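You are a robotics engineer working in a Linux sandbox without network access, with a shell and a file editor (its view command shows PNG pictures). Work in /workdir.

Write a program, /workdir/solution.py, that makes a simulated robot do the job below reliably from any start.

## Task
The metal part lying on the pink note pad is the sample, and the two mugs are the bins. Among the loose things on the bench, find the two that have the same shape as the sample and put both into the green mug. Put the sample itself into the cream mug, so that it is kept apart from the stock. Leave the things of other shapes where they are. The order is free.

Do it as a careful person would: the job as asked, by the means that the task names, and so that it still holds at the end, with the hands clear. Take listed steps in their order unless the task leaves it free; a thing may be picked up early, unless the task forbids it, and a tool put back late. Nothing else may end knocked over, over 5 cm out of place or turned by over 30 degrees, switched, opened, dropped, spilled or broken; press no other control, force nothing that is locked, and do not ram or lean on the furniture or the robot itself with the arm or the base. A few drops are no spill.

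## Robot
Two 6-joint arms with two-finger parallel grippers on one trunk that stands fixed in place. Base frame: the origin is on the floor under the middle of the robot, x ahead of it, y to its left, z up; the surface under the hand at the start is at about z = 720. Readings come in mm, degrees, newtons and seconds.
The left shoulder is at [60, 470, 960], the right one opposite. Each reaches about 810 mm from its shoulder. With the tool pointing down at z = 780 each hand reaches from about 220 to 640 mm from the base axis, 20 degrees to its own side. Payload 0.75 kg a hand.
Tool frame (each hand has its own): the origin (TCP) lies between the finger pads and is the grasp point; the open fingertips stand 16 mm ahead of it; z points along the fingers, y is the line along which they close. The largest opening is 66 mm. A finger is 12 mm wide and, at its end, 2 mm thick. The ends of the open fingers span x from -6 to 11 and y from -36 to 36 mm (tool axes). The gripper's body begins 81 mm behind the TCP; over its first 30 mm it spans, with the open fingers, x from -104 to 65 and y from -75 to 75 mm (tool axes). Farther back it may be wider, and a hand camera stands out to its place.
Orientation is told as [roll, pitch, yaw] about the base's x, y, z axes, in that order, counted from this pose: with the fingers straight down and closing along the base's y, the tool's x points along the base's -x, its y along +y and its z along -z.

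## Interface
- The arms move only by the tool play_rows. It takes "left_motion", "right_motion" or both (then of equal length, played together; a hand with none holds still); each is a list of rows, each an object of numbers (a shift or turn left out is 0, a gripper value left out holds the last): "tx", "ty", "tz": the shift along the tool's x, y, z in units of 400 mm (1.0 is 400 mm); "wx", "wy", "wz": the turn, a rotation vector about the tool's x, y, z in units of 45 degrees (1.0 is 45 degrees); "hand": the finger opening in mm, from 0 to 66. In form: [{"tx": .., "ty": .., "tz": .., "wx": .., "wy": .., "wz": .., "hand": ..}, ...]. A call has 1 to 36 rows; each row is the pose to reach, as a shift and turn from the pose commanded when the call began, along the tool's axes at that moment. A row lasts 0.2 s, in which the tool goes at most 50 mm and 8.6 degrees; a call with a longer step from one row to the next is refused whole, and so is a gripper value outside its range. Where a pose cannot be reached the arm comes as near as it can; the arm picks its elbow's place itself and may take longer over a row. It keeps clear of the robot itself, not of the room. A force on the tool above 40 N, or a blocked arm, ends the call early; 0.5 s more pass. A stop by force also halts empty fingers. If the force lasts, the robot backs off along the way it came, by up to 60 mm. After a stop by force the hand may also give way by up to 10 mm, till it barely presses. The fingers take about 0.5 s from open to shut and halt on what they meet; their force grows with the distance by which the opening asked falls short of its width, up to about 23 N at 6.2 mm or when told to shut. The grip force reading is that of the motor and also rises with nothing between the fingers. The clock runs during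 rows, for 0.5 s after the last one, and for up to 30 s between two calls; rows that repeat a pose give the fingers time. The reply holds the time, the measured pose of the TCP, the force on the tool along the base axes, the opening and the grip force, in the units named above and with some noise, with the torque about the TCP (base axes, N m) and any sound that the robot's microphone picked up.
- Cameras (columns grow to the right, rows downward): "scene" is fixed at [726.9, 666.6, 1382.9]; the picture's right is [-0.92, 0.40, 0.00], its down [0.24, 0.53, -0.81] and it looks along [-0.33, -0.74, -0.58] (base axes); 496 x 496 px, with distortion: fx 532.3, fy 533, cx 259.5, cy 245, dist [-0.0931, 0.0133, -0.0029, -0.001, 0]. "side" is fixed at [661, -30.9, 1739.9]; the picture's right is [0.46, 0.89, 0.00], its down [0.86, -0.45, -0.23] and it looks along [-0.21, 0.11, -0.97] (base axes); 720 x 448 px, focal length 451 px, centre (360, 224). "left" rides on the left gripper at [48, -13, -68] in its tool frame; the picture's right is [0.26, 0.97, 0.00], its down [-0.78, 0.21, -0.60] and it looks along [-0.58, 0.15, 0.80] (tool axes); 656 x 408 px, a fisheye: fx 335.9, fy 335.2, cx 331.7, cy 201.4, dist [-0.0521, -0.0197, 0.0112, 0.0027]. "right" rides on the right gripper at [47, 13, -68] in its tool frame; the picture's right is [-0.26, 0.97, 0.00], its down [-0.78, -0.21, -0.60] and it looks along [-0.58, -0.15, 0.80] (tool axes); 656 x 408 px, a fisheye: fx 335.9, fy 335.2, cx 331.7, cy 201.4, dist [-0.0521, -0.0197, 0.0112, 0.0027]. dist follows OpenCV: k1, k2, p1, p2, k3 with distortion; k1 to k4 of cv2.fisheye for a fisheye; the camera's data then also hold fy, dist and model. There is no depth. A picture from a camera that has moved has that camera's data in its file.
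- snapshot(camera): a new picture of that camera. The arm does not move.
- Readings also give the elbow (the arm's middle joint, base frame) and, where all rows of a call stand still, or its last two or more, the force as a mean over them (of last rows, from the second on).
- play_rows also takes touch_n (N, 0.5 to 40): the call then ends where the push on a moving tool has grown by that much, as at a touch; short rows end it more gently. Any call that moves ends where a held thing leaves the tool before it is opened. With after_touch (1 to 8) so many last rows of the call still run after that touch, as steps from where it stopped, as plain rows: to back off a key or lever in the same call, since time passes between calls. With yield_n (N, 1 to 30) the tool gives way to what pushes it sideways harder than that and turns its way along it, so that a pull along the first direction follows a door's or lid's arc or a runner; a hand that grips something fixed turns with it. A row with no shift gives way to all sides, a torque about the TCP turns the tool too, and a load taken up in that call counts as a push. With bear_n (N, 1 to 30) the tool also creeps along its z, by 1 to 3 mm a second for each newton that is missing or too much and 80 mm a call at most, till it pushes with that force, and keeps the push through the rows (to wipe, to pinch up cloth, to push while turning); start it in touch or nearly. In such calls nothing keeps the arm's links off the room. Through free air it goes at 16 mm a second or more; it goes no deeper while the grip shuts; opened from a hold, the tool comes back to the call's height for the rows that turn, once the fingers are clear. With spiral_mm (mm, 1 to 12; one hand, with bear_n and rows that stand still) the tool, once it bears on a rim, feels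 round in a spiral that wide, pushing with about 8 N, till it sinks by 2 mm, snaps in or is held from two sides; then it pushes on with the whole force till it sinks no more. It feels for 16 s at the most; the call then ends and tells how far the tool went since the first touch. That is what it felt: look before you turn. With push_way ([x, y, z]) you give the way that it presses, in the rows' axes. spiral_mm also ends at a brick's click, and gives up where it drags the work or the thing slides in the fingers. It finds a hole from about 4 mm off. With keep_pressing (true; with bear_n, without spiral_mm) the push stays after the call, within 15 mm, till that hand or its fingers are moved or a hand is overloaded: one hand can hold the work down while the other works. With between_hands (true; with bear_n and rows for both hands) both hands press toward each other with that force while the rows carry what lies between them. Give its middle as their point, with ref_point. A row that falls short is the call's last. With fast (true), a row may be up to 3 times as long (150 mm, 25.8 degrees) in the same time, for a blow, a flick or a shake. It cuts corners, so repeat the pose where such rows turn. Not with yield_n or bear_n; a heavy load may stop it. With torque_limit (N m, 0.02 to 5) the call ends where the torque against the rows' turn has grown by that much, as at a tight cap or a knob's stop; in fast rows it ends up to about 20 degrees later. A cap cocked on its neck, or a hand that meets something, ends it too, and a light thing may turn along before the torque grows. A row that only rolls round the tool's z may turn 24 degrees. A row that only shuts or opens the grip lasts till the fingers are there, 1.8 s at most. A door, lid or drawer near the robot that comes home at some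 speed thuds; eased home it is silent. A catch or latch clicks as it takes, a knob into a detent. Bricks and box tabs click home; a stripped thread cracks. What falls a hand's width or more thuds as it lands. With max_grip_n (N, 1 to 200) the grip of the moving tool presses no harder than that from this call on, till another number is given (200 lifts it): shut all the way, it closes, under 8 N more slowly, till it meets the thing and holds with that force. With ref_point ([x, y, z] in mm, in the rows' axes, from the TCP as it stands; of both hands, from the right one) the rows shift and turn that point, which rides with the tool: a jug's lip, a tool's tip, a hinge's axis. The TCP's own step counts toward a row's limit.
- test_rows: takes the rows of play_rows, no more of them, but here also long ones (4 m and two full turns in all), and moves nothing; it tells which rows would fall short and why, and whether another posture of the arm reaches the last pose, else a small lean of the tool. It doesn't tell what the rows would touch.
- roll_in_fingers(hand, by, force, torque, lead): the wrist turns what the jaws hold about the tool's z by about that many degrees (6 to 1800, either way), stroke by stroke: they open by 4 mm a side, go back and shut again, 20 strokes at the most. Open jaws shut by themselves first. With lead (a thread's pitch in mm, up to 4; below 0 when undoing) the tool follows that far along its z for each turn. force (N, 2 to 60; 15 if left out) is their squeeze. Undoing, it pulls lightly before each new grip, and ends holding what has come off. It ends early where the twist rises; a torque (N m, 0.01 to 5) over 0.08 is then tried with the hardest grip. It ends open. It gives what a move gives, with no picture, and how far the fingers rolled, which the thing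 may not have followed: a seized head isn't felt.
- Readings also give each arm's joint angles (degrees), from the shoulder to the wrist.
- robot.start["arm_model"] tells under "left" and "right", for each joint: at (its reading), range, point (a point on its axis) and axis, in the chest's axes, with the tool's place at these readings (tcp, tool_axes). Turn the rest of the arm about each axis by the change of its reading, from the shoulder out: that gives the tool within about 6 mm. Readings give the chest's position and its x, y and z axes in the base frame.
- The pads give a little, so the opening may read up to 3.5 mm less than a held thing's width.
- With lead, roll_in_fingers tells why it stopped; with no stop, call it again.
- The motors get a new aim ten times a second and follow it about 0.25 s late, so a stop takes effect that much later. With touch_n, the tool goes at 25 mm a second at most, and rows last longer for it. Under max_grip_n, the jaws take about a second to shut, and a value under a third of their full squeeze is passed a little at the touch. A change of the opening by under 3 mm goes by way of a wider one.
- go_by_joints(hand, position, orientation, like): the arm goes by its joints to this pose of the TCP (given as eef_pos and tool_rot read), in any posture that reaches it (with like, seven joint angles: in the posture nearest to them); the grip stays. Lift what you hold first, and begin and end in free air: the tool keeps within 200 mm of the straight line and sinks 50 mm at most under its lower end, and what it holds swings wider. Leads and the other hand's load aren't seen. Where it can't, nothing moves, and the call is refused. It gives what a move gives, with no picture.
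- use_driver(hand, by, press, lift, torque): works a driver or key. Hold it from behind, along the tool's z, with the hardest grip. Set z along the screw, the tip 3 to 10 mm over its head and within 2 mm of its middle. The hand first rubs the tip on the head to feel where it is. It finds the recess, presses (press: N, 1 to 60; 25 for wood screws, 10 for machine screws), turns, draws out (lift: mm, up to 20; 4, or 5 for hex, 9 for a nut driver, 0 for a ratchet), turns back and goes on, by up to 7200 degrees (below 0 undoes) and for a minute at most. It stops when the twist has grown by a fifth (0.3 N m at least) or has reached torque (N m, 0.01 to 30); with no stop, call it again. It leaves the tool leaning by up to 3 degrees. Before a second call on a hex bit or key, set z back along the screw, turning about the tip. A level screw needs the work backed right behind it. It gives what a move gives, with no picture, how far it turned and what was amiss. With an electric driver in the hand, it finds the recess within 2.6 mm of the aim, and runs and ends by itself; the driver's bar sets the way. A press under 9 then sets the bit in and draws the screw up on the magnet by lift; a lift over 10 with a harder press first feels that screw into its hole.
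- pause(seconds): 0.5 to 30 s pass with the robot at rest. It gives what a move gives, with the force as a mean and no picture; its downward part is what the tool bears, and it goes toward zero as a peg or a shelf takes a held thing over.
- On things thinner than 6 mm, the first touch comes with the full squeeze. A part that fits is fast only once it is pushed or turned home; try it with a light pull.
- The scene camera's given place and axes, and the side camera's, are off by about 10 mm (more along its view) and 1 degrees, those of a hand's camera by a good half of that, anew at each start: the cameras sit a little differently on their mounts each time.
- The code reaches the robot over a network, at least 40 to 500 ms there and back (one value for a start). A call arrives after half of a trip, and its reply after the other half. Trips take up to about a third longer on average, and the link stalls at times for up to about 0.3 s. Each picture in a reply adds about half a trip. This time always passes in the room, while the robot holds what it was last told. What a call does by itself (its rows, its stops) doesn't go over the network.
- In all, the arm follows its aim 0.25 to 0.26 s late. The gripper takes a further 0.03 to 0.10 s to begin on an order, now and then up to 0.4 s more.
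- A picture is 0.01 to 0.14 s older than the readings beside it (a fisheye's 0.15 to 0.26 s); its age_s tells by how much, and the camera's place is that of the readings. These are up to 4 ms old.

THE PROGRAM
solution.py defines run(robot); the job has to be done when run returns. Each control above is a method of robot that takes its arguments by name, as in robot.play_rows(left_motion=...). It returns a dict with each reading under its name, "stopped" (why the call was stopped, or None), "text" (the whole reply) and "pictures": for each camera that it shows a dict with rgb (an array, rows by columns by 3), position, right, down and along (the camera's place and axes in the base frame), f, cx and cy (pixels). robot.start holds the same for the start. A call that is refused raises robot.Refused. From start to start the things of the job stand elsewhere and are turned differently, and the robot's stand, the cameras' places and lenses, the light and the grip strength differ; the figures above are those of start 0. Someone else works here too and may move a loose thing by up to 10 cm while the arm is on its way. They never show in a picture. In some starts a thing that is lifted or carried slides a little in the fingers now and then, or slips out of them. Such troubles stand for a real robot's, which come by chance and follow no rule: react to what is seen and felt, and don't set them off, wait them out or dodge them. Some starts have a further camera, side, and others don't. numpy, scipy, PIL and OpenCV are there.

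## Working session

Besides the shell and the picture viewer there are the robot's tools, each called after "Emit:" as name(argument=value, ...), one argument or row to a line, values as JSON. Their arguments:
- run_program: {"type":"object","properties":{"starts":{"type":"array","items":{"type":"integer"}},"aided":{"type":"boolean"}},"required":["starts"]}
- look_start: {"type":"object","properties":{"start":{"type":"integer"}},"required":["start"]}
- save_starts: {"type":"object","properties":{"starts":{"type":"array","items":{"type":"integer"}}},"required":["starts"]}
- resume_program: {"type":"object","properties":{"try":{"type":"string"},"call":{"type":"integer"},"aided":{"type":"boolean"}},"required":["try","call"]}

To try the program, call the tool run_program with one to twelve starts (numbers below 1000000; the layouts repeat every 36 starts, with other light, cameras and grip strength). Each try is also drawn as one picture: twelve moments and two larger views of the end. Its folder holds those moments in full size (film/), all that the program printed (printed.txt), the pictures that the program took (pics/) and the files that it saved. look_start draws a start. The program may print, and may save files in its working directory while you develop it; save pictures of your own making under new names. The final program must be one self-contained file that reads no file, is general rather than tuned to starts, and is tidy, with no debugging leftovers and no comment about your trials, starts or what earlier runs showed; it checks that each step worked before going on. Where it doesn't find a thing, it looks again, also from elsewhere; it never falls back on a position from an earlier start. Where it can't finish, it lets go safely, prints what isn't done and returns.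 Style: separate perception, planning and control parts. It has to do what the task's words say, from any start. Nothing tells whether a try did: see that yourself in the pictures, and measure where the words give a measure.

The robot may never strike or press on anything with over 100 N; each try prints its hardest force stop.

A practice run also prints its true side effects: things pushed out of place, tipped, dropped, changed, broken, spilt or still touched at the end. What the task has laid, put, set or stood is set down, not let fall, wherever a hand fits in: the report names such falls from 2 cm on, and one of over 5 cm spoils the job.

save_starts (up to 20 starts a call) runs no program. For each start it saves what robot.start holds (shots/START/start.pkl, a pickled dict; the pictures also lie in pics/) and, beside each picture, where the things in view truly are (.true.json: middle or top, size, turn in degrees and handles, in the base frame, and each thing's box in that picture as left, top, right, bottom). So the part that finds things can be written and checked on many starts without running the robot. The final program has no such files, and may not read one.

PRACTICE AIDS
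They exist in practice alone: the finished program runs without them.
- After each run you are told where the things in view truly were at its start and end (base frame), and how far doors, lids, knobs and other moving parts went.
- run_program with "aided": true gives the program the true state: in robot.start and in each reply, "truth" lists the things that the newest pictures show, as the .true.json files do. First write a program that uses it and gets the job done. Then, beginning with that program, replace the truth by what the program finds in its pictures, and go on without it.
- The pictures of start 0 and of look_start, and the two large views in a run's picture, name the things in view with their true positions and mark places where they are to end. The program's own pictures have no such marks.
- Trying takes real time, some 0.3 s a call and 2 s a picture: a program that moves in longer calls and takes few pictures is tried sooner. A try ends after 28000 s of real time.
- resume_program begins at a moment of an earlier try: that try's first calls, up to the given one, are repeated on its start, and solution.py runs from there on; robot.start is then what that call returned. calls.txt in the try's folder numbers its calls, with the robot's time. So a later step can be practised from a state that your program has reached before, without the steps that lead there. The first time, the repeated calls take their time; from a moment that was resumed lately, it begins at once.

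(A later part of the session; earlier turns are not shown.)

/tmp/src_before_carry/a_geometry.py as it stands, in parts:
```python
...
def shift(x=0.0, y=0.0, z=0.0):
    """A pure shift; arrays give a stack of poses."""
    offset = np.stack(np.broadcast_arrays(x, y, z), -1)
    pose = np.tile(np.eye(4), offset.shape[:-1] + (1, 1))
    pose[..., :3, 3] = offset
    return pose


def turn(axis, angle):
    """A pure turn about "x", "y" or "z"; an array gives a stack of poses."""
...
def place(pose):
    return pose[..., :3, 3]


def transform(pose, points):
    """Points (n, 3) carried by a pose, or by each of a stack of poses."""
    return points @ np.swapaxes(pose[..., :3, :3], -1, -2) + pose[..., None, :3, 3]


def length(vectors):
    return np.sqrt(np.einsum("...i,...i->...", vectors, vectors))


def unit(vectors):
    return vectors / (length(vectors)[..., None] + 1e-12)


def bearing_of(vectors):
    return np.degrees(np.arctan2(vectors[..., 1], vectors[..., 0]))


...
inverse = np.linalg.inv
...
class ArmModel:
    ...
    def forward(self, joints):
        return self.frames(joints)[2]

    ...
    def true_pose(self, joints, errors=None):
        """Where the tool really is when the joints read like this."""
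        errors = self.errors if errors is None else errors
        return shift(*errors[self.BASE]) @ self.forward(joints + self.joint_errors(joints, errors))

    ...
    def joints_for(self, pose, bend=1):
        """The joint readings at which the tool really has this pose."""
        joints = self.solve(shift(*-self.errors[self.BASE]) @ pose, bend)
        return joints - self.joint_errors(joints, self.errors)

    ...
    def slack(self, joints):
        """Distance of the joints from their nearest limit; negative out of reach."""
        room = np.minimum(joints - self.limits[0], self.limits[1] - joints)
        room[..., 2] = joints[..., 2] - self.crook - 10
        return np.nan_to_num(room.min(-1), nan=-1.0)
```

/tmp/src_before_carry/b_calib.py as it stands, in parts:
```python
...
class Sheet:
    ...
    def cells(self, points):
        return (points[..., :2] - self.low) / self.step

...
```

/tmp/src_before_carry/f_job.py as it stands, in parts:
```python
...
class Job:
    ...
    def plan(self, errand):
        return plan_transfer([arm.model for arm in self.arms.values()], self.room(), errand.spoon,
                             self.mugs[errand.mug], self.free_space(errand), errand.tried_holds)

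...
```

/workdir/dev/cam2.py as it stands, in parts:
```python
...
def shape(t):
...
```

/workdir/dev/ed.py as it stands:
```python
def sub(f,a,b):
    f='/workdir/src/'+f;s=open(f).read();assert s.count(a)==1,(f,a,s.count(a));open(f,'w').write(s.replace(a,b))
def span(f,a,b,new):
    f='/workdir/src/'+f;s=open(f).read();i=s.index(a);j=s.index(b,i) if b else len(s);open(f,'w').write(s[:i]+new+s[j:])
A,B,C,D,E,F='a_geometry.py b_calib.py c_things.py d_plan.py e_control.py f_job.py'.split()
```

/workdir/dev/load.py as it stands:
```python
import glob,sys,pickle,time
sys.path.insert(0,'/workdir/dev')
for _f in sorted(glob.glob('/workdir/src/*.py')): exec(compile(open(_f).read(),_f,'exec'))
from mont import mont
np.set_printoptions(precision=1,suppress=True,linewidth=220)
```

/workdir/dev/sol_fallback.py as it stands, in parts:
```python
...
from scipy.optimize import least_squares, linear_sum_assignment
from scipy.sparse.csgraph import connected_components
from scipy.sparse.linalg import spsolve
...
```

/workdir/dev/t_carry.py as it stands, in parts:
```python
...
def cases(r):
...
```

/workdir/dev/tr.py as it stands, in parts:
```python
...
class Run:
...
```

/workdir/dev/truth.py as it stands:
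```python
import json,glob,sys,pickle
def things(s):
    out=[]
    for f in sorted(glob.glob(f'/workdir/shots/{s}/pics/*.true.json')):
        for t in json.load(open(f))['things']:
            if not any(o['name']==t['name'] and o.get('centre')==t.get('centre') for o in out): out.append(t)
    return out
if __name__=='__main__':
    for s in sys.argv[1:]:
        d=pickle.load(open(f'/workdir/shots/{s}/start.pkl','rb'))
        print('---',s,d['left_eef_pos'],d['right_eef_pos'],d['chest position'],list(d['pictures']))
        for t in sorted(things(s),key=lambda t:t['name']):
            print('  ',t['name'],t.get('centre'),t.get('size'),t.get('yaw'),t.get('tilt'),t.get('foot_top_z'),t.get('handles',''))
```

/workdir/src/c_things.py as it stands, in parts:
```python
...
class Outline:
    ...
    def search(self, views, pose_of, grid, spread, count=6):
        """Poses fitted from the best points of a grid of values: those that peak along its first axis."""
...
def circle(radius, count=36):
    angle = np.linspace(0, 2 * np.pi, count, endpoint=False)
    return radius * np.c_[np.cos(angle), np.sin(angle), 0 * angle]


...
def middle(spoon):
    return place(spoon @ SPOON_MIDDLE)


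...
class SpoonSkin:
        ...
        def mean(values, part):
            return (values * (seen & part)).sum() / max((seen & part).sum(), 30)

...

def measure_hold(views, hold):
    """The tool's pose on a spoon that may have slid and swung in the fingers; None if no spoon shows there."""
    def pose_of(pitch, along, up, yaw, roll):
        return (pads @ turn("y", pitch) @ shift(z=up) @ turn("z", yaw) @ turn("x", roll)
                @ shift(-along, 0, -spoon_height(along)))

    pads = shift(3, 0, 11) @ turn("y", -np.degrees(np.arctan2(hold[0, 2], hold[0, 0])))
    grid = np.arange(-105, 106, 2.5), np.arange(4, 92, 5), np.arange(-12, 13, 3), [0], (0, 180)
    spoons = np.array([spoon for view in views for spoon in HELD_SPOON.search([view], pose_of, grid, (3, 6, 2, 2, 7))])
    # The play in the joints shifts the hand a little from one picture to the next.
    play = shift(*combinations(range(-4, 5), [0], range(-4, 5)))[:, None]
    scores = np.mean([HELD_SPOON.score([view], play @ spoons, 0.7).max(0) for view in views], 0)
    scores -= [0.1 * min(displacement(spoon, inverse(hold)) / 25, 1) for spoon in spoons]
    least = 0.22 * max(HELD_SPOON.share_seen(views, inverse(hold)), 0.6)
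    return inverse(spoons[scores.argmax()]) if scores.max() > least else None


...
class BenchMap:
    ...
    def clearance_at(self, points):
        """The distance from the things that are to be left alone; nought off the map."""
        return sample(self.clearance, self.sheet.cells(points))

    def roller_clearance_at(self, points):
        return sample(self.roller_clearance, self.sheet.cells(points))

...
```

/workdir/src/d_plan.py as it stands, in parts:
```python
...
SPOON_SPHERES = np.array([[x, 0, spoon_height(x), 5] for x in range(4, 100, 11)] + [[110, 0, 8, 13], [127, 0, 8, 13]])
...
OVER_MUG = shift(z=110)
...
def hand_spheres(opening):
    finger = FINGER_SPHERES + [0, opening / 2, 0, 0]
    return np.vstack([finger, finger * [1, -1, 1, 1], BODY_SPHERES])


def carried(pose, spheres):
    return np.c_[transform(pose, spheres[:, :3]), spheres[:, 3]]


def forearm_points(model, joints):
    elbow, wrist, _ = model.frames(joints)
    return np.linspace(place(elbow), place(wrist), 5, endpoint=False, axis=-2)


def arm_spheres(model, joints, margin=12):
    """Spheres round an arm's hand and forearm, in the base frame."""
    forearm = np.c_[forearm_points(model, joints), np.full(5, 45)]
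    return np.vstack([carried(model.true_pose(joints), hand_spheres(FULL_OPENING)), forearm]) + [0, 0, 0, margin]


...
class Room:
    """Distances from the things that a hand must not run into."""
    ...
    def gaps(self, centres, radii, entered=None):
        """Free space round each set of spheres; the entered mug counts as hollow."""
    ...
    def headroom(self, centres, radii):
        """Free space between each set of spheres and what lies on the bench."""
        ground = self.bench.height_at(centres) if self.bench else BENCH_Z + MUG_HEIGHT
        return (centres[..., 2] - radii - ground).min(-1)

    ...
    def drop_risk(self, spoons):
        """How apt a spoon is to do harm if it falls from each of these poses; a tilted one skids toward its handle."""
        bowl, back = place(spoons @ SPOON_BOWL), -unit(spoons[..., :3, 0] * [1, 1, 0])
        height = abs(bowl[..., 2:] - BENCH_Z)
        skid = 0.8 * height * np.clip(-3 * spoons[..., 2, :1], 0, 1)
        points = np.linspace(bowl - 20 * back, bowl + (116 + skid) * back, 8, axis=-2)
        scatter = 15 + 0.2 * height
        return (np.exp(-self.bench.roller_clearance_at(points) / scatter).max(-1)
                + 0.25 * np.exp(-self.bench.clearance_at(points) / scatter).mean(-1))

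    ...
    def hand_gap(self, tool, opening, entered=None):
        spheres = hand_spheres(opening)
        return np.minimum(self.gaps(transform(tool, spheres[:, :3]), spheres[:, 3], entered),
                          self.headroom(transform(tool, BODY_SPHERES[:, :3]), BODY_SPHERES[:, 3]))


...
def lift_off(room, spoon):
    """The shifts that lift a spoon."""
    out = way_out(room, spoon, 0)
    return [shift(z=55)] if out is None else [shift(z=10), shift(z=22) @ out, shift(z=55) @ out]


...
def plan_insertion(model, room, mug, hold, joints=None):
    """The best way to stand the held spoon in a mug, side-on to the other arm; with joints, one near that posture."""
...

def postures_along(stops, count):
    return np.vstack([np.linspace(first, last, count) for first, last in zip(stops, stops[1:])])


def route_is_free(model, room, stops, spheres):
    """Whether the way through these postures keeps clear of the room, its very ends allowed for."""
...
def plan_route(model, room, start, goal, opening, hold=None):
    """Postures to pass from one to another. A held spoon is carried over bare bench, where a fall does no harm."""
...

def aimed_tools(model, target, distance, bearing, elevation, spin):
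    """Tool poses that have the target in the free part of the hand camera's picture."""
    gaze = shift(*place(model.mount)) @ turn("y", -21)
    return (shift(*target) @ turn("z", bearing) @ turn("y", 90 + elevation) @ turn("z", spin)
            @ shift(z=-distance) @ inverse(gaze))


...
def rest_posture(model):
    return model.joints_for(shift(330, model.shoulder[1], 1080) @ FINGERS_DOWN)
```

```bash
cd /workdir/dev && cat > slips.py <<'E'
import glob,re,numpy as np,sys
def parse(l):
    p=l.split();m=re.search(r'\[([-\d.]+), ([-\d.]+), ([-\d.]+)\] \[[^\]]*\] ([\d.]+)',l)
    if not m: return None
    return dict(n=int(p[0]),c=p[1],s=p[2],t=float(p[3]),pos=np.array(list(map(float,m.groups()[:3]))),w=float(m[4]),sp=[list(map(int,x)) for x in re.findall(r"\('t', (-?\d+), (-?\d+), (-?\d+), (-?\d+), (-?\d+)\)",l)],left='left the tool' in l)
nr=0;ns=0
for f in sorted(glob.glob('../runs/*/spy.txt')):
    if int(f[8:11])<int(sys.argv[1]): continue
    L=[x for x in map(parse,open(f)) if x and x['c'] in('play_rows','go_by_joints')];nr+=1;any_=0
    for i,x in enumerate(L):
        if x['left']:
            M=[y for y in L[:i+1] if y['s']==x['s']];k=len(M)-1
            while k>0 and M[k]['w']<1: k-=1
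            a,b=M[k],M[min(k+1,len(M)-1)];after=L[min(i+3,len(L)-1)]['sp'];any_=1
            old=[s for s in a['sp'] if s not in after];new=[s for s in after if s not in a['sp']]
            print(f[8:-8],x['n'],b['c'][:4],a['pos'].astype(int),b['pos'].astype(int),old,new)
    ns+=any_
print(nr,ns)
E
python slips.py 8
```

```text
009_start0 75 play [ 497 -144  747] [ 500 -143  813] [[496, -170, 736, -89, 7]] [[499, -163, 735, -91, 13]]
010_start1 77 go_b [ 497 -137  814] [526 -96 929] [[498, -167, 804, -90, 8]] [[503, -3, 728, 85, 176]]
010_start34 208 play [355 183 737] [353 183 791] [[325, 173, 727, -162, 10]] [[327, 182, 727, -162, 18]]
010_start4 75 play [ 540 -193  748] [ 544 -191  817] [[542, -220, 736, -92, 10]] [[540, -216, 736, -95, 17]]
010_start4 184 play [380 -13 736] [380 -13 790] [[397, -35, 727, -39, 1]] [[395, -33, 727, -39, 5]]
010_start9 336 play [324   0 738] [326  -5 765] [[300, -14, 727, -159, 4]] [[299, -10, 727, -158, 18]]
014_start19 75 play [ 397 -143  747] [ 395 -145  800] [[395, -170, 735, -89, 2]] [[392, -183, 732, -90, 8]]
014_start19 95 play [ 402 -155  749] [ 402 -157  803] [[397, -183, 732, -94, 6]] [[398, -180, 732, -92, 6]]
014_start19 162 play [365 -29 735] [365 -31 788] [[368, -8, 727, 81, 1]] [[368, -13, 727, 80, 5]]
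014_start19 281 play [219 242 757] [247 243 757] [[227, 240, 749, 10, 0]] [[249, 241, 727, 11, 0]]
014_start19 331 play [305 248 736] [306 249 792] [[281, 238, 727, -160, 0]] [[285, 238, 727, -159, 0]]
014_start27 187 go_b [294 272 791] [372 180 893] [[316, 270, 781, 5, 0]] [[279, 129, 727, 45, 18]]
015_start11 100 play [ 446 -187  746] [ 445 -187  801] [[446, -218, 736, -89, 8]] [[446, -232, 732, -90, 8]]
015_start12 199 go_b [ 310 -153  851] [ 315 -152  854] [[325, -154, 789, 14, 100]] [[409, -132, 728, 9, 176]]
015_start14 172 go_b [436 -68 852] [546  48 955] [[458, -89, 844, -12, 15]] [[423, -71, 727, 31, 13]]
015_start17 124 go_b [ 471 -203  800] [ 494 -125  879] [[469, -232, 785, -97, 15]] [[453, -112, 727, -118, 13]]
015_start17 220 go_b [275 189 790] [398 186 903] [[249, 196, 782, 164, 1]] [[312, 197, 727, 165, 18]]
016_start20 205 go_b [342 179 791] [475 161 913] [[317, 184, 781, 160, 10]] [[532, 164, 727, -8, 0]]
017_start31 158 play [423 264 739] [422 263 793] [[401, 266, 727, 174, 13]] [[408, 272, 727, 174, 18]]
021_start110 122 go_b [301 207 850] [438 256 945] [[279, 207, 842, 179, 1]] [[452, 240, 789, 152, 64]]
021_start111 175 go_b [342 -95 789] [364 -58 790] [[315, -86, 782, 169, 0]] [[352, -67, 727, -171, 18]]
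022_start125 124 play [307 -70 735] [307 -69 787] [[315, -97, 727, -75, 0]] [[312, -85, 727, -74, 13]]
024_start131 76 play [396 -94 748] [395 -94 802] [[397, -117, 736, -90, 6]] [[393, -129, 732, -92, 8]]
024_start133 139 go_b [303 250 792] [375 158 893] [[328, 259, 783, 6, 0]] [[270, 129, 727, 44, 18]]
024_start134 163 play [366 262 737] [367 263 792] [[388, 257, 727, -24, 10]] [[382, 259, 727, -25, 18]]
024_start134 185 play [355 270 736] [355 270 790] [[384, 259, 728, -23, 18]] [[376, 275, 727, -13, 13]]
024_start134 206 play [347 280 736] [348 280 790] [[377, 275, 728, -14, 10]] [[355, 288, 727, -27, 13]]
025_start133 75 play [ 394 -136  745] [ 394 -136  800] [[396, -169, 736, -90, 4]] [[394, -182, 732, -94, 6]]
025_start137 122 play [313 149 738] [311 149 792] [[288, 141, 727, -164, 0]] [[301, 145, 727, -162, 0]]
025_start137 146 go_b [326 153 794] [481 182 907] [[302, 145, 782, -163, 3]] [[460, 178, 727, -161, 13]]
025_start137 198 go_b [358 145 791] [425  99 911] [[380, 140, 782, -3, 7]] [[359, 16, 727, 30, 18]]
025_start139 76 play [449 -97 747] [448 -99 800] [[446, -119, 736, -90, 5]] [[443, -131, 732, -91, 13]]
025_start139 173 go_b [359 297 792] [360 296 793] [[363, 299, 731, 176, 7]] [[364, 299, 727, 176, 0]]
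025_start141 278 play [367 -38 738] [368 -39 793] [[397, -46, 727, 6, 4]] [[383, -45, 727, 7, 13]]
76 23
```

```bash
cd /workdir/dev && cp ../src/d_plan.py d_plan_before_carry.py && cat > t_carry3.py <<'E'
from t_carry import *
import os
def cases2(r):
    out=[];R=Run(r);mk=[t for l in R.L for t in l['truth'] or [] if t['name']=='marker pen'][0]
    Q=transform(shift(*mk['centre'])@turn('z',mk['yaw']),np.linspace([-68,0,0],[68,0,0],24))
    for c in cases(r): c[3].sheet.points=None;out.append(c[:8]+(np.vstack([c[8],Q]),c[9]))
    return out
if not os.path.exists('carry3.pkl'):
    C=sum([cases2(d[14:]) for d in sorted(glob.glob('/workdir/runs/02[1245]_*'))+['/workdir/runs/014_start27']],[])
    pickle.dump(C,open('carry3.pkl','wb'))
C=pickle.load(open('carry3.pkl','rb'))
def hit(c,S):
    # chance that a spoon falling from each pose touches pencil or marker
    P=c[8];rg=np.random.default_rng(0);n=60
    bowl=place(S@SPOON_BOWL);H=np.maximum(middle(S)[:,2:]-727,0);tilt=np.clip(-S[:,2,:1]/.35,0,1)
    a=bearing_of(-S[:,:3,0])[:,None]+rg.normal(size=n)*(4+.1*H+25*S[:,2,:1]**4)
    back=turn('z',a)[...,:3,0];off=rg.normal(size=(n,3))*(4+.12*H)[...,None];sk=rg.random(n)*H*tilt
    pts=np.linspace(bowl[:,None]+off-20*back,bowl[:,None]+off+back*(116+sk)[...,None],16,axis=2)
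    d=length((pts[...,None,:]-P[::2])[...,:2]).min(-1);blocked=np.zeros(d.shape,bool)
    for m in c[4].values(): blocked|=length((pts-m.rim)[...,:2])<30
    return ((d<14)&~np.maximum.accumulate(blocked,-1)).any(-1).mean(-1)
def risk(c,route,j):
    S=c[2].true_pose(postures_along([j]+route,12))@inverse(c[7]);ds=length(np.diff(middle(S),axis=0));p=hit(c,S)[1:]
    return p@(ds*(np.cumsum(ds)<200))/2,p@ds/3,ds.sum()
def evaluate(plan,show=0,every=1):
    out=[];T=[];N=[];K=[]
    for c in C[::every]:
        r,n,M,B,mugs,col,tool,h,P,sp=c
        if col=='cream' and n%4: continue
        room=Room(B,mugs.values());j=M.joints_for(lift_off(room,sp)[-1]@tool)
        t=time.time();route=plan(M,room,mugs[col],h,j);
        if route is None: continue
        T.append(time.time()-t);out.append(risk(c,route,j));N.append(len(route));K.append((c,[j]+route))
    out=np.array(out);print(len(out),out.mean(0),'stops %.1f t %.1f %.1f'%(np.mean(N),np.mean(T),max(T)))
    o=np.argsort(-out[:,1]);print([(K[i][0][0][1:3]+'_'+K[i][0][0][9:],K[i][0][1],*out[i].astype(int).tolist()) for i in o[:8]])
    if show:
        ims=[]
        for i in o[:8]:
            c,st=K[i];B=c[3];im=cv2.cvtColor(np.clip(B.clearance*4,0,255).astype(np.uint8),8);S=c[2].true_pose(postures_along(st,8))@inverse(c[7])
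            for s,p in zip(transform(S,SPOON_SPHERES[::2,:3]),hit(c,S)): u=B.sheet.cells(s).astype(int);cv2.line(im,u[0].tolist(),u[-1].tolist(),(0,int(200*(1-min(1,2*p))),255));cv2.circle(im,u[-1].tolist(),2,(255,0,0))
            for u in B.sheet.cells(c[8]).astype(int): cv2.circle(im,u.tolist(),1,(0,255,0))
            for m in c[4].values(): cv2.circle(im,B.sheet.cells(m.rim).astype(int).tolist(),20,(255,0,255))
            ims.append(im[150:500,:330])
        cv2.imwrite('m1.png',np.vstack([np.hstack(ims[:4]),np.hstack(ims[4:])]))
    return out
def plain(M,room,mug,h,j):
    I=plan_insertion(M,room,mug,h,j)
    return plan_route(M,room,j,M.joints_for(OVER_MUG@I.tool,I.bend),6,h) if np.isfinite(I.cost) else None
if __name__=='__main__': evaluate(plain,1)
E
timeout 570 python t_carry3.py
```

```text
90 [ 10.8   9.2 361.8] stops 2.3 t 0.3 0.4
[('21_112', 183, 72, 72, 444), ('25_137', 219, 67, 49, 354), ('22_118', 142, 68, 46, 483), ('22_126', 140, 63, 43, 256), ('22_121', 119, 56, 40, 299), ('21_114', 189, 39, 40, 433), ('25_137', 241, 53, 37, 428), ('24_132', 161, 44, 35, 340)]
```

View /workdir/dev/m1.png

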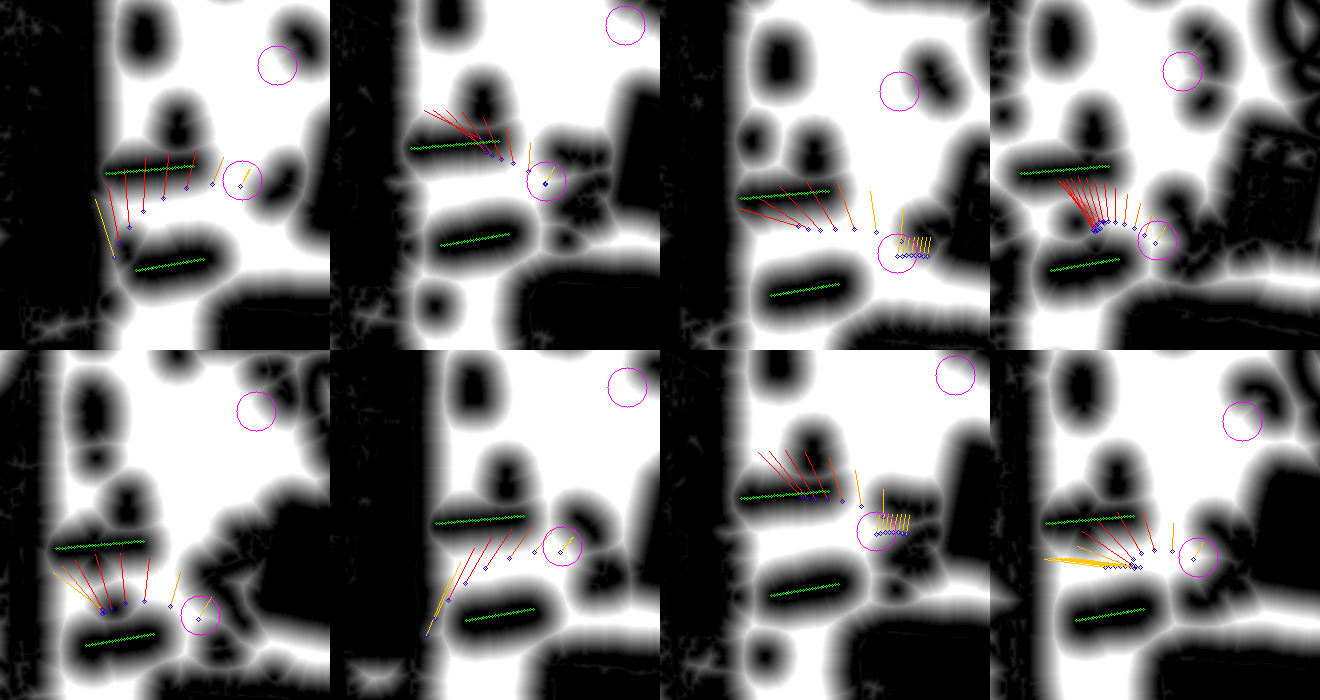

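```bash
cd /workdir/dev && cat > t_carry4.py <<'E'
from t_carry3 import *
from scipy.sparse.csgraph import dijkstra
def mk(W=20,radii=(70,140,220),yaws=(0,-45,45,-90,90,-135,135,180),two=False,stop=60,S0=15,S1=.2,pre=False,nb=8):
  def dr(room,spoons):
        bowl, back = place(spoons @ SPOON_BOWL), -unit(spoons[..., :3, 0] * [1, 1, 0])
        height = abs(bowl[..., 2:] - BENCH_Z)
        skid = 0.8 * height * np.clip(-3 * spoons[..., 2, :1], 0, 1)
        points = np.linspace(bowl - 20 * back, bowl + (116 + skid) * back, 8, axis=-2)
        scatter = S0 + S1 * height
        return (np.exp(-room.bench.roller_clearance_at(points) / scatter).max(-1)+ 0.25 * np.exp(-room.bench.clearance_at(points) / scatter).mean(-1))
  def plan(M,room,mug,h,j):
    I=plan_insertion(M,room,mug,h,j)
    if not np.isfinite(I.cost): return None
    goal=M.joints_for(OVER_MUG@I.tool,I.bend);spheres=np.vstack([hand_spheres(6),carried(inverse(h),SPOON_SPHERES)])
    def exits(joints,offs,yaws):
        tool=M.true_pose(joints);pv=shift(*middle(tool@inverse(h)))
        T=(shift(*np.transpose(offs))[:,None]@pv@turn('z',yaws)@inverse(pv)@tool).reshape(-1,4,4)
        J=M.joints_for(T,1 if joints[4]>=0 else -1);ok=(M.slack(J)>1)&(room.gaps(transform(T,spheres[:,:3]),spheres[:,3])>22)
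        return np.vstack([joints,J[ok]])
    def leg(a,b,n=8):
        S=M.true_pose(np.linspace(a,b,n+1))@inverse(h);ds=length(np.diff(transform(S,SPOON_SPHERES[::5,:3]),axis=0)).mean(-1)
        r=dr(room,S);return (ds*(1+W*(r[1:]+r[:-1])/2)).sum(0)+stop*(ds.sum(0)>1)
    raised=[(0,0,60),(0,0,130),(60,0,60),(-60,0,60)]
    F=exits(j,np.vstack([[0,0,0]]+[circle(r,nb) for r in radii])+[0,0,5],np.array(yaws));F=np.vstack([F,exits(j,raised,np.zeros(1))[1:]])
    L=exits(goal,raised+([*circle(90,6)] if pre else []),np.array([0,-50,50]) if pre==2 else np.zeros(1))
    c0=leg(j[None],F);via=np.zeros(len(F),int)
    c0[[not route_is_free(M,room,[j,f],spheres) for f in F]]=np.inf
    if two:
        K=np.argsort(c0/(length(place(M.forward(F))-place(M.forward(j)))+1))[:20];c2=c0[K,None]+leg(F[K,None],F[None]);via=K[c2.argmin(0)];c0=c2.min(0)
    tot=c0[:,None]+leg(F[:,None],L[None])+leg(L,goal[None])
    for k in np.argsort(tot,None)[:400]:
        a,b=np.unravel_index(k,tot.shape);route=[F[via[a]]]*bool(via[a] not in(0,a))+[F[a]]*bool(a)+[L[b]]*bool(b)+[goal]
        if route_is_free(M,room,[j]+route,spheres): return route
    print('fallback');return plain(M,room,mug,h,j)
  return plan
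if __name__=='__main__':
  for a in sys.argv[1:]: print(a,flush=True);evaluate(eval('mk(%s)'%a),1)
E
export OMP_NUM_THREADS=1 OPENBLAS_NUM_THREADS=1; (timeout 570 python t_carry4.py "W=20" "W=60,S0=6,S1=.15" > o1.txt & timeout 570 python t_carry4.py "W=60,S0=6,S1=.15,two=1,pre=2" > o2.txt; wait); cat o1.txt o2.txt
```

```text
W=20
90 [  4.2   3.9 404.6] stops 2.3 t 0.1 0.2
[('22_126', 140, 42, 30, 389), ('24_132', 161, 30, 28, 326), ('25_137', 347, 26, 26, 391), ('25_137', 241, 15, 17, 326), ('22_119', 162, 23, 16, 258), ('21_111', 120, 18, 12, 324), ('22_122', 180, 16, 12, 357), ('24_133', 168, 19, 12, 390)]
W=60,S0=6,S1=.15
90 [  3.7   3.8 404.9] stops 2.3 t 0.1 0.2
[('22_126', 140, 42, 30, 389), ('25_137', 347, 26, 26, 391), ('24_132', 161, 19, 21, 396), ('22_119', 162, 10, 14, 391), ('22_122', 180, 16, 12, 357), ('22_118', 142, 18, 12, 341), ('25_137', 115, 13, 12, 403), ('25_137', 139, 12, 11, 393)]
W=60,S0=6,S1=.15,two=1,pre=2
90 [  2.    2.7 414.5] stops 2.8 t 0.2 0.4
[('25_137', 347, 26, 26, 391), ('22_122', 180, 16, 12, 357), ('22_118', 142, 14, 12, 400), ('24_132', 161, 13, 11, 527), ('21_110', 114, 11, 10, 311), ('22_121', 164, 0, 10, 535), ('22_121', 119, 13, 9, 475), ('22_119', 162, 2, 9, 482)]
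```

View /workdir/dev/m1.png

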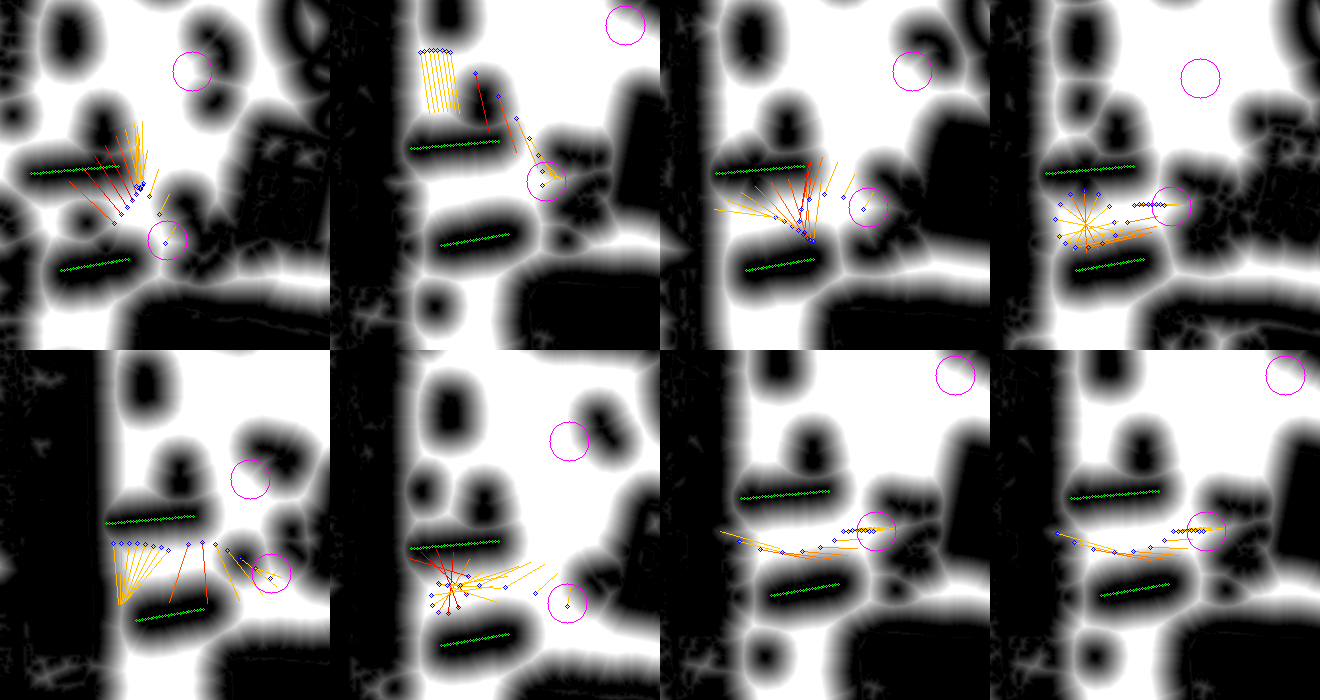

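```bash
cd /workdir/dev && cat t_sim.py; ls
```

```text
from tr import *
from truth import things
class B:
    def __init__(s,f): s.f=f
    def height_at(s,p): return np.full(p.shape[:-1],740.)
    def clearance_at(s,p): return s.f(p)
rng=np.random.default_rng(int(sys.argv[1]));n=0;bad=[];st=0;tt=[]
for s in range(36):
    T=things(s);start=pickle.load(open(f'/workdir/shots/{s}/start.pkl','rb'));M=[ArmModel(start,k) for k in SIDES]
    mugs,sp=from_truth(T)
    if len(sp)<3 or len(mugs)<2: continue
    for k in (0,1):
        f=free_truth(T,sp[k]);room=Room(B(f),mugs)
        for _ in range(int(sys.argv[2])):
            for _ in range(50):
                d=rng.uniform(50,100)*turn('z',rng.uniform(0,360))[:3,0];p=shift(*d)@sp[k]
                if min((f(transform(shift(*d*u)@sp[k],SPOON_SPHERES[:,:3]))-SPOON_SPHERES[:,3]).min() for u in (.3,.6,1))>2: break
            n+=1;t0=time.time();t=plan_transfer(M,room,p,mugs[0],f,[]);tt.append(time.time()-t0);st+=t.spot is not None
            if not t.side or t.cost>28 or t.dragged: print(s,k,middle(p)[:2],int(bearing_of(p[:3,0])),'mug',[int(length((transform(p,SPOON_SPHERES[:,:3])-m.rim)[:,:2]).min()) for m in mugs],desc(t),'pick',[round(float(pick_costs(m,room,p,[]).min()),0) for m in M])
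print(n,'staged',st,np.mean(tt),max(tt))
__pycache__
aided1.py
allruns.txt
ba1.py
ba2.py
ba3.py
benches.pk
build.sh
cal0.pkl
cal15.pkl
cal16.pkl
cam.py
cam2.py
cands.pkl
carry.pkl
carry3.pkl
d_plan_before_carry.py
dead.pkl
ed.py
err0.pkl
err15.pkl
err16.pkl
fing.py
fing2.py
fingcams.pkl
forces.py
fric.py
harness.py
j.sh
kin.py
load.py
m1.png
m2.png
mont.py
moved.py
o1.txt
o2.txt
pairs0.pkl
pairs15.pkl
pairs16.pkl
picks.py
picks.txt
s.sh
set_10_1.pkl
set_10_2.pkl
set_10_34.pkl
set_10_4.pkl
set_10_6.pkl
set_10_9.pkl
set_9_0.pkl
show.py
slips.py
sol_dev.py
sol_drag.py
sol_fallback.py
sol_lay.py
spy.py
src_old
summ.py
t_body.py
t_cal.py
t_cand.py
t_carry.py
t_carry2.py
t_carry3.py
t_carry4.py
t_crop.py
t_det.py
t_ent.py
t_false.py
t_feat.py
t_fric.py
t_fuse.py
t_hold.py
t_hold2.py
t_hold3.py
t_hold4.py
t_hold5.py
t_map.py
t_moves.py
t_mug.py
t_near.py
t_one.py
t_opt.py
t_plan.py
t_plat.py
t_prof.py
t_reach.py
t_redo.py
t_ref.py
t_route.py
t_s3.py
t_set.py
t_sides.py
t_sim.py
t_stand.py
t_stand2.py
t_surv.py
t_vis.py
tr.py
truth.py
vis.py
```

```bash
cd /workdir/dev && cat t_route.py; python - <<'E'
from ed import *
span(D,'def postures_along','def aimed_tools','''def stays_clear(model, room, spheres, ends, postures):
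    """Whether each posture keeps clear of the room; near the ends of a way it may come as close as they do."""
    joints = np.vstack([ends, postures.reshape(-1, 6)])
    centres = transform(model.true_pose(joints), spheres[:, :3])
    gaps = np.array([room.gaps(centres, spheres[:, 3]), room.headroom(centres, spheres[:, 3]),
                     room.gaps(forearm_points(model, joints), 45)])
    needed = [np.minimum(gaps[:, [end]], 15) - 4 + length(centres - centres[end]).min(-1) / 8 for end in (0, 1)]
    return np.all(gaps >= np.minimum(np.minimum(*needed), 22), 0)[2:].reshape(postures.shape[:-1])


def waypoints(model, start, goal, hold):
    """Postures that a way may pass through: above and beside its ends, and raised ones between them."""
    def near(joints, offsets, headings=(0,)):
        tool = model.true_pose(joints)
        pivot = shift(*place(tool) if hold is None else middle(tool @ inverse(hold)))
        tools = shift(*np.transpose(offsets))[:, None] @ pivot @ turn("z", headings) @ inverse(pivot) @ tool
        return model.joints_for(tools.reshape(-1, 4, 4), 1 if joints[4] >= 0 else -1)

    above = [(0, 0, 60), (0, 0, 130), *circle(60, 4) + [0, 0, 60], *circle(240, 8) + [0, 0, 40]]
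    beside = np.vstack([[0, 0, 0], circle(70, 8), circle(140, 8), circle(220, 12)]) + [0, 0, 5]
    stops = [near(start, above), near(start, beside, (0,) if hold is None else range(0, 360, 40)),
             near(goal, above), near(goal, beside[:17], (0,) if hold is None else (-50, 0, 50))]
    stops += [np.linspace(start, goal, 5) + [0, -rise, fold, 0, 0, 0]
              for rise, fold in ((8, 0), (16, 0), (28, 0), (30, 25))]
    return np.vstack([stop[model.slack(stop) > 1] for stop in stops])


def leg_costs(model, room, firsts, lasts, hold):
    """The cost of each move between two postures: its length, and the harm that a held spoon could do by a fall."""
    poses = model.true_pose(np.linspace(firsts, lasts, 9)) @ (np.eye(4) if hold is None else inverse(hold))
    steps = length(np.diff(transform(poses, SPOON_SPHERES[::5, :3]), axis=0)).mean(-1)
    risks = np.zeros(poses.shape[:2]) if hold is None else room.drop_risk(poses)
    return 60 + (steps * (1 + 30 * (risks[:-1] + risks[1:]))).sum(0)


def plan_route(model, room, start, goal, opening, hold=None):
    """The postures of the cheapest free way from one to another, or None. Moves are checked once they are chosen."""
    def clear(postures):
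        return stays_clear(model, room, spheres, [start, goal], postures)

    spheres = hand_spheres(opening)
    if hold is not None:
        spheres = np.vstack([spheres, carried(inverse(hold), SPOON_SPHERES)])
    if (hold is None or abs(goal - start).max() < 15) and clear(np.linspace(start, goal, 25)).all():
        return [goal]
    stops = waypoints(model, start, goal, hold)
    stops = np.vstack([goal, start, stops[clear(stops)]])
    first, last = np.triu_indices(len(stops), 1)
    costs = np.zeros((len(stops), len(stops)))
    costs[first, last] = costs[last, first] = leg_costs(model, room, stops[first], stops[last], hold)
    for _ in range(600):
        distances, onward = dijkstra(costs, indices=0, return_predecessors=True)
        if np.isinf(distances[1]):
            break
        way = [1]
        while way[-1]:
            way.append(onward[way[-1]])
        first, last = np.array(way[:-1]), np.array(way[1:])
        blocked = ~clear(np.linspace(stops[first], stops[last], 25)).all(0)
        if not blocked.any():
            return list(stops[last])
        costs[first[blocked], last[blocked]] = costs[last[blocked], first[blocked]] = np.inf
    return None


''')
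sub(A,'import connected_components','import connected_components, dijkstra')
sub(D,'scatter = 15 + 0.2 * height','scatter = 6 + 0.15 * height')
E
cat >> tr.py <<'E'
def postures_along(stops, count):
    return np.vstack([np.linspace(first, last, count) for first, last in zip(stops, stops[1:])])
E
cat > t_carry5.py <<'E'
from t_carry3 import *
g=load.dijkstra;IT=[];NN=[]
def dj(c,**k): IT[-1]+=1;NN.append(len(c));return g(c,**k)
load.dijkstra=dj
def p(*a): IT.append(0);return plain(*a)
evaluate(p,1);print(sorted(IT)[::-1][:20],np.median(IT),np.mean(NN),max(NN))
E
timeout 570 python t_carry5.py
```

```text
from tr import *
ims=[]
for r in sys.argv[1:]:
    R=Run(r);V=R.views(range(18));G=find_mugs(V);S=[c for c in R.calls if c[0]=='find_spoons'][0][3];B=BenchMap(past_mugs(V,G.values()),S);room=Room(B,G.values())
    print(r,[[round(standing_clarity([v.past([],(m.rim,34)) for v in views_of(V,m.rim,14,3)],p),2) for p in standing_spoons(views_of(V,m.rim,14,3),m)] for m in G.values()])
    im=np.dstack([np.clip(255-B.clearance*5,0,255)*.6]*3).astype(np.uint8);c=lambda p:tuple(B.sheet.cells(p).round().astype(int).tolist())
    for m in G.values(): cv2.circle(im,c(m.rim),20,(0,255,0))
    for s,col in zip(S,[(0,0,255),(255,120,0),(0,255,255)]):
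        mug=G['cream' if length(middle(s)-B.pad)<40 else 'green'];t=plan_transfer(R.M.values(),room,s,mug,B.free_space([o for o in S if o is not s]),[]);m=R.M[t.side]
        q0=m.joints_for(lift_off(room,s)[-1]@footing(s)@t.hold)
        if t.spot is None: i=plan_insertion(m,room,mug,t.hold,q0);q1=m.joints_for(OVER_MUG@i.tool,i.bend)
        else: q1=m.joints_for(shift(z=55)@t.spot@t.hold)
        t0=time.time();rt=plan_route(m,room,q0,q1,6,t.hold);print('  ',desc(t),len(rt),'%.1fs'%(time.time()-t0))
        for P in m.true_pose(postures_along([q0]+rt,6))@inverse(t.hold): cv2.line(im,c(place(P)),c(place(P@SPOON_TIP)),col);cv2.circle(im,c(place(P@SPOON_BOWL)),3,col)
    ims.append(im[80:480])
mont(ims,'/tmp/a.png',4)
90 [  0.8   1.8 407.7] stops 3.0 t 0.5 0.8
[('21_117', 194, 5, 9, 378), ('22_119', 162, 2, 8, 519), ('21_113', 118, 5, 8, 380), ('21_111', 120, 0, 8, 569), ('21_114', 189, 1, 8, 413), ('24_133', 168, 11, 7, 511), ('22_122', 132, 0, 7, 381), ('22_121', 164, 1, 6, 483)]
[110, 58, 50, 32, 31, 28, 27, 26, 25, 23, 23, 23, 20, 19, 17, 16, 15, 15, 12, 11] 4.0 182.52713178294573 254
```

```bash
cd /workdir/dev && cat > t_route2.py <<'E'
from t_carry3 import *
src=open('d_plan_before_carry.py').read();old=dict(vars(load));exec(src[src.index('def postures_along'):src.index('def aimed_tools')],old)
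rg=np.random.default_rng(0);res=[];runs={}
for c in C: runs[c[0]]=c
for r,c in list(runs.items())[::2]:
    R=Run(r);B=c[3];mugs=c[4];cur={s:rest_posture(R.M[s]) for s in SIDES};jobs=[]
    for l in R.L[18:]:
        s=l['side'];o=SIDES[1-SIDES.index(s)]
        jobs+=[(s,cur[s],l['joints'],rest_posture(R.M[o]),l['width']),(s,l['joints'],rest_posture(R.M[s]),rest_posture(R.M[o]),66)];cur[s]=l['joints']
    for k in R.calls:
        if k[0]=='measure_hold':
            l=R.L[k[1][0]];s=l['side'];o=SIDES[1-SIDES.index(s)];q=R.M[o].joints_for(k[2][0][0][0])
            if R.M[o].slack(q)<0: continue
            jobs+=[(s,rest_posture(R.M[s]),l['joints'],q,66),(o,q,rest_posture(R.M[o]),l['joints'],66)]
    for s,a,b,q,w in jobs:
        o=SIDES[1-SIDES.index(s)];room=Room(B,mugs.values(),[arm_spheres(R.M[o],q)]);row=[]
        for f in (old['plan_route'],plan_route):
            t=time.time();rt=f(R.M[s],room,a,b,w);row+=[len(rt or []),time.time()-t,length(np.diff(place(R.M[s].forward(postures_along([a]+rt,8))),axis=0)).sum() if rt else 0]
        res.append(row)
res=np.array(res);print(len(res),'old',np.bincount(res[:,0].astype(int)),'new',np.bincount(res[:,3].astype(int)),res.max(0),res[res[:,0]>1].mean(0))
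print(res[(res[:,0]==0)|(res[:,3]==0)])
E
timeout 570 python t_route2.py
```

```text
Traceback (most recent call last):
  File "/workdir/dev/t_route2.py", line 12, in <module>
    l=R.L[k[1][0]];s=l['side'];o=SIDES[1-SIDES.index(s)];q=R.M[o].joints_for(k[2][0][0][0])
                                                           ~~~~~~~~~~~~~~~~~^^^^^^^^^^^^^^^
  File "/workdir/src/a_geometry.py", line 198, in joints_for
    joints = self.solve(shift(*-self.errors[self.BASE]) @ pose, bend)
                        ~~~~~~~~~~~~~~~~~~~~~~~~~~~~~~~~^~~~~~
ValueError: matmul: Input operand 1 does not have enough dimensions (has 0, gufunc core with signature (n?,k),(k,m?)->(n?,m?) requires 1)
```

```bash
cd /workdir/dev && sed -i 's/k\[2\]\[0\]\[0\]\[0\]/k[2][0][0]/' t_route2.py && timeout 570 python t_route2.py
```

```text
Traceback (most recent call last):
  File "/workdir/dev/t_route2.py", line 12, in <module>
    l=R.L[k[1][0]];s=l['side'];o=SIDES[1-SIDES.index(s)];q=R.M[o].joints_for(k[2][0][0])
                                                           ~~~~~~~~~~~~~~~~~^^^^^^^^^^^^
  File "/workdir/src/a_geometry.py", line 198, in joints_for
    joints = self.solve(shift(*-self.errors[self.BASE]) @ pose, bend)
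                        ~~~~~~~~~~~~~~~~~~~~~~~~~~~~~~~~^~~~~~
ValueError: setting an array element with a sequence. The requested array has an inhomogeneous shape after 1 dimensions. The detected shape was (3,) + inhomogeneous part.
```

```bash
cd /workdir/dev && python - <<'E'
s=open('t_route2.py').read()
s=s.replace("q=R.M[o].joints_for(k[2][0][0])","T=k[2]\n            while not isinstance(T,np.ndarray): T=T[0]\n            q=R.M[o].joints_for(T)")
open('t_route2.py','w').write(s)
E
timeout 570 python t_route2.py
```

```text
1438 old [   0 1418   14    6] new [   0 1418   20] [  3.    0.6 913.5   2.    0.1 913.5] [  2.3   0.1 446.2   2.    0.1 404.7]
[]
```

```bash
cd /workdir/dev && python - <<'E'
s=open('t_route2.py').read()
s=s.replace("    for s,a,b,q,w in jobs:","""    P={s:[l['joints'] for l in R.L if l['side']==s] for s in SIDES};jobs=[]
    for _ in range(60):
        s=SIDES[rg.integers(2)];o=SIDES[1-SIDES.index(s)];a,b,q=[P[k][rg.integers(len(P[k]))] for k in(s,s,o)];room=Room(B,mugs.values(),[arm_spheres(R.M[o],q)])
        if room.hand_gap(R.M[s].true_pose(np.array([a,b])),66).min()>5: jobs.append((s,a,b,q,66))
    for s,a,b,q,w in jobs:""")
open('t_route3.py','w').write(s)
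E
timeout 570 python t_route3.py
```

```text
890 old [  1 825  46  15   3] new [  0 825  58   7] [  4.    3.  785.9   3.    0.3 785.9] [  2.3   0.1 401.8   2.1   0.1 350.5]
[[  0.    3.    0.    3.    0.1 266.5]]
```

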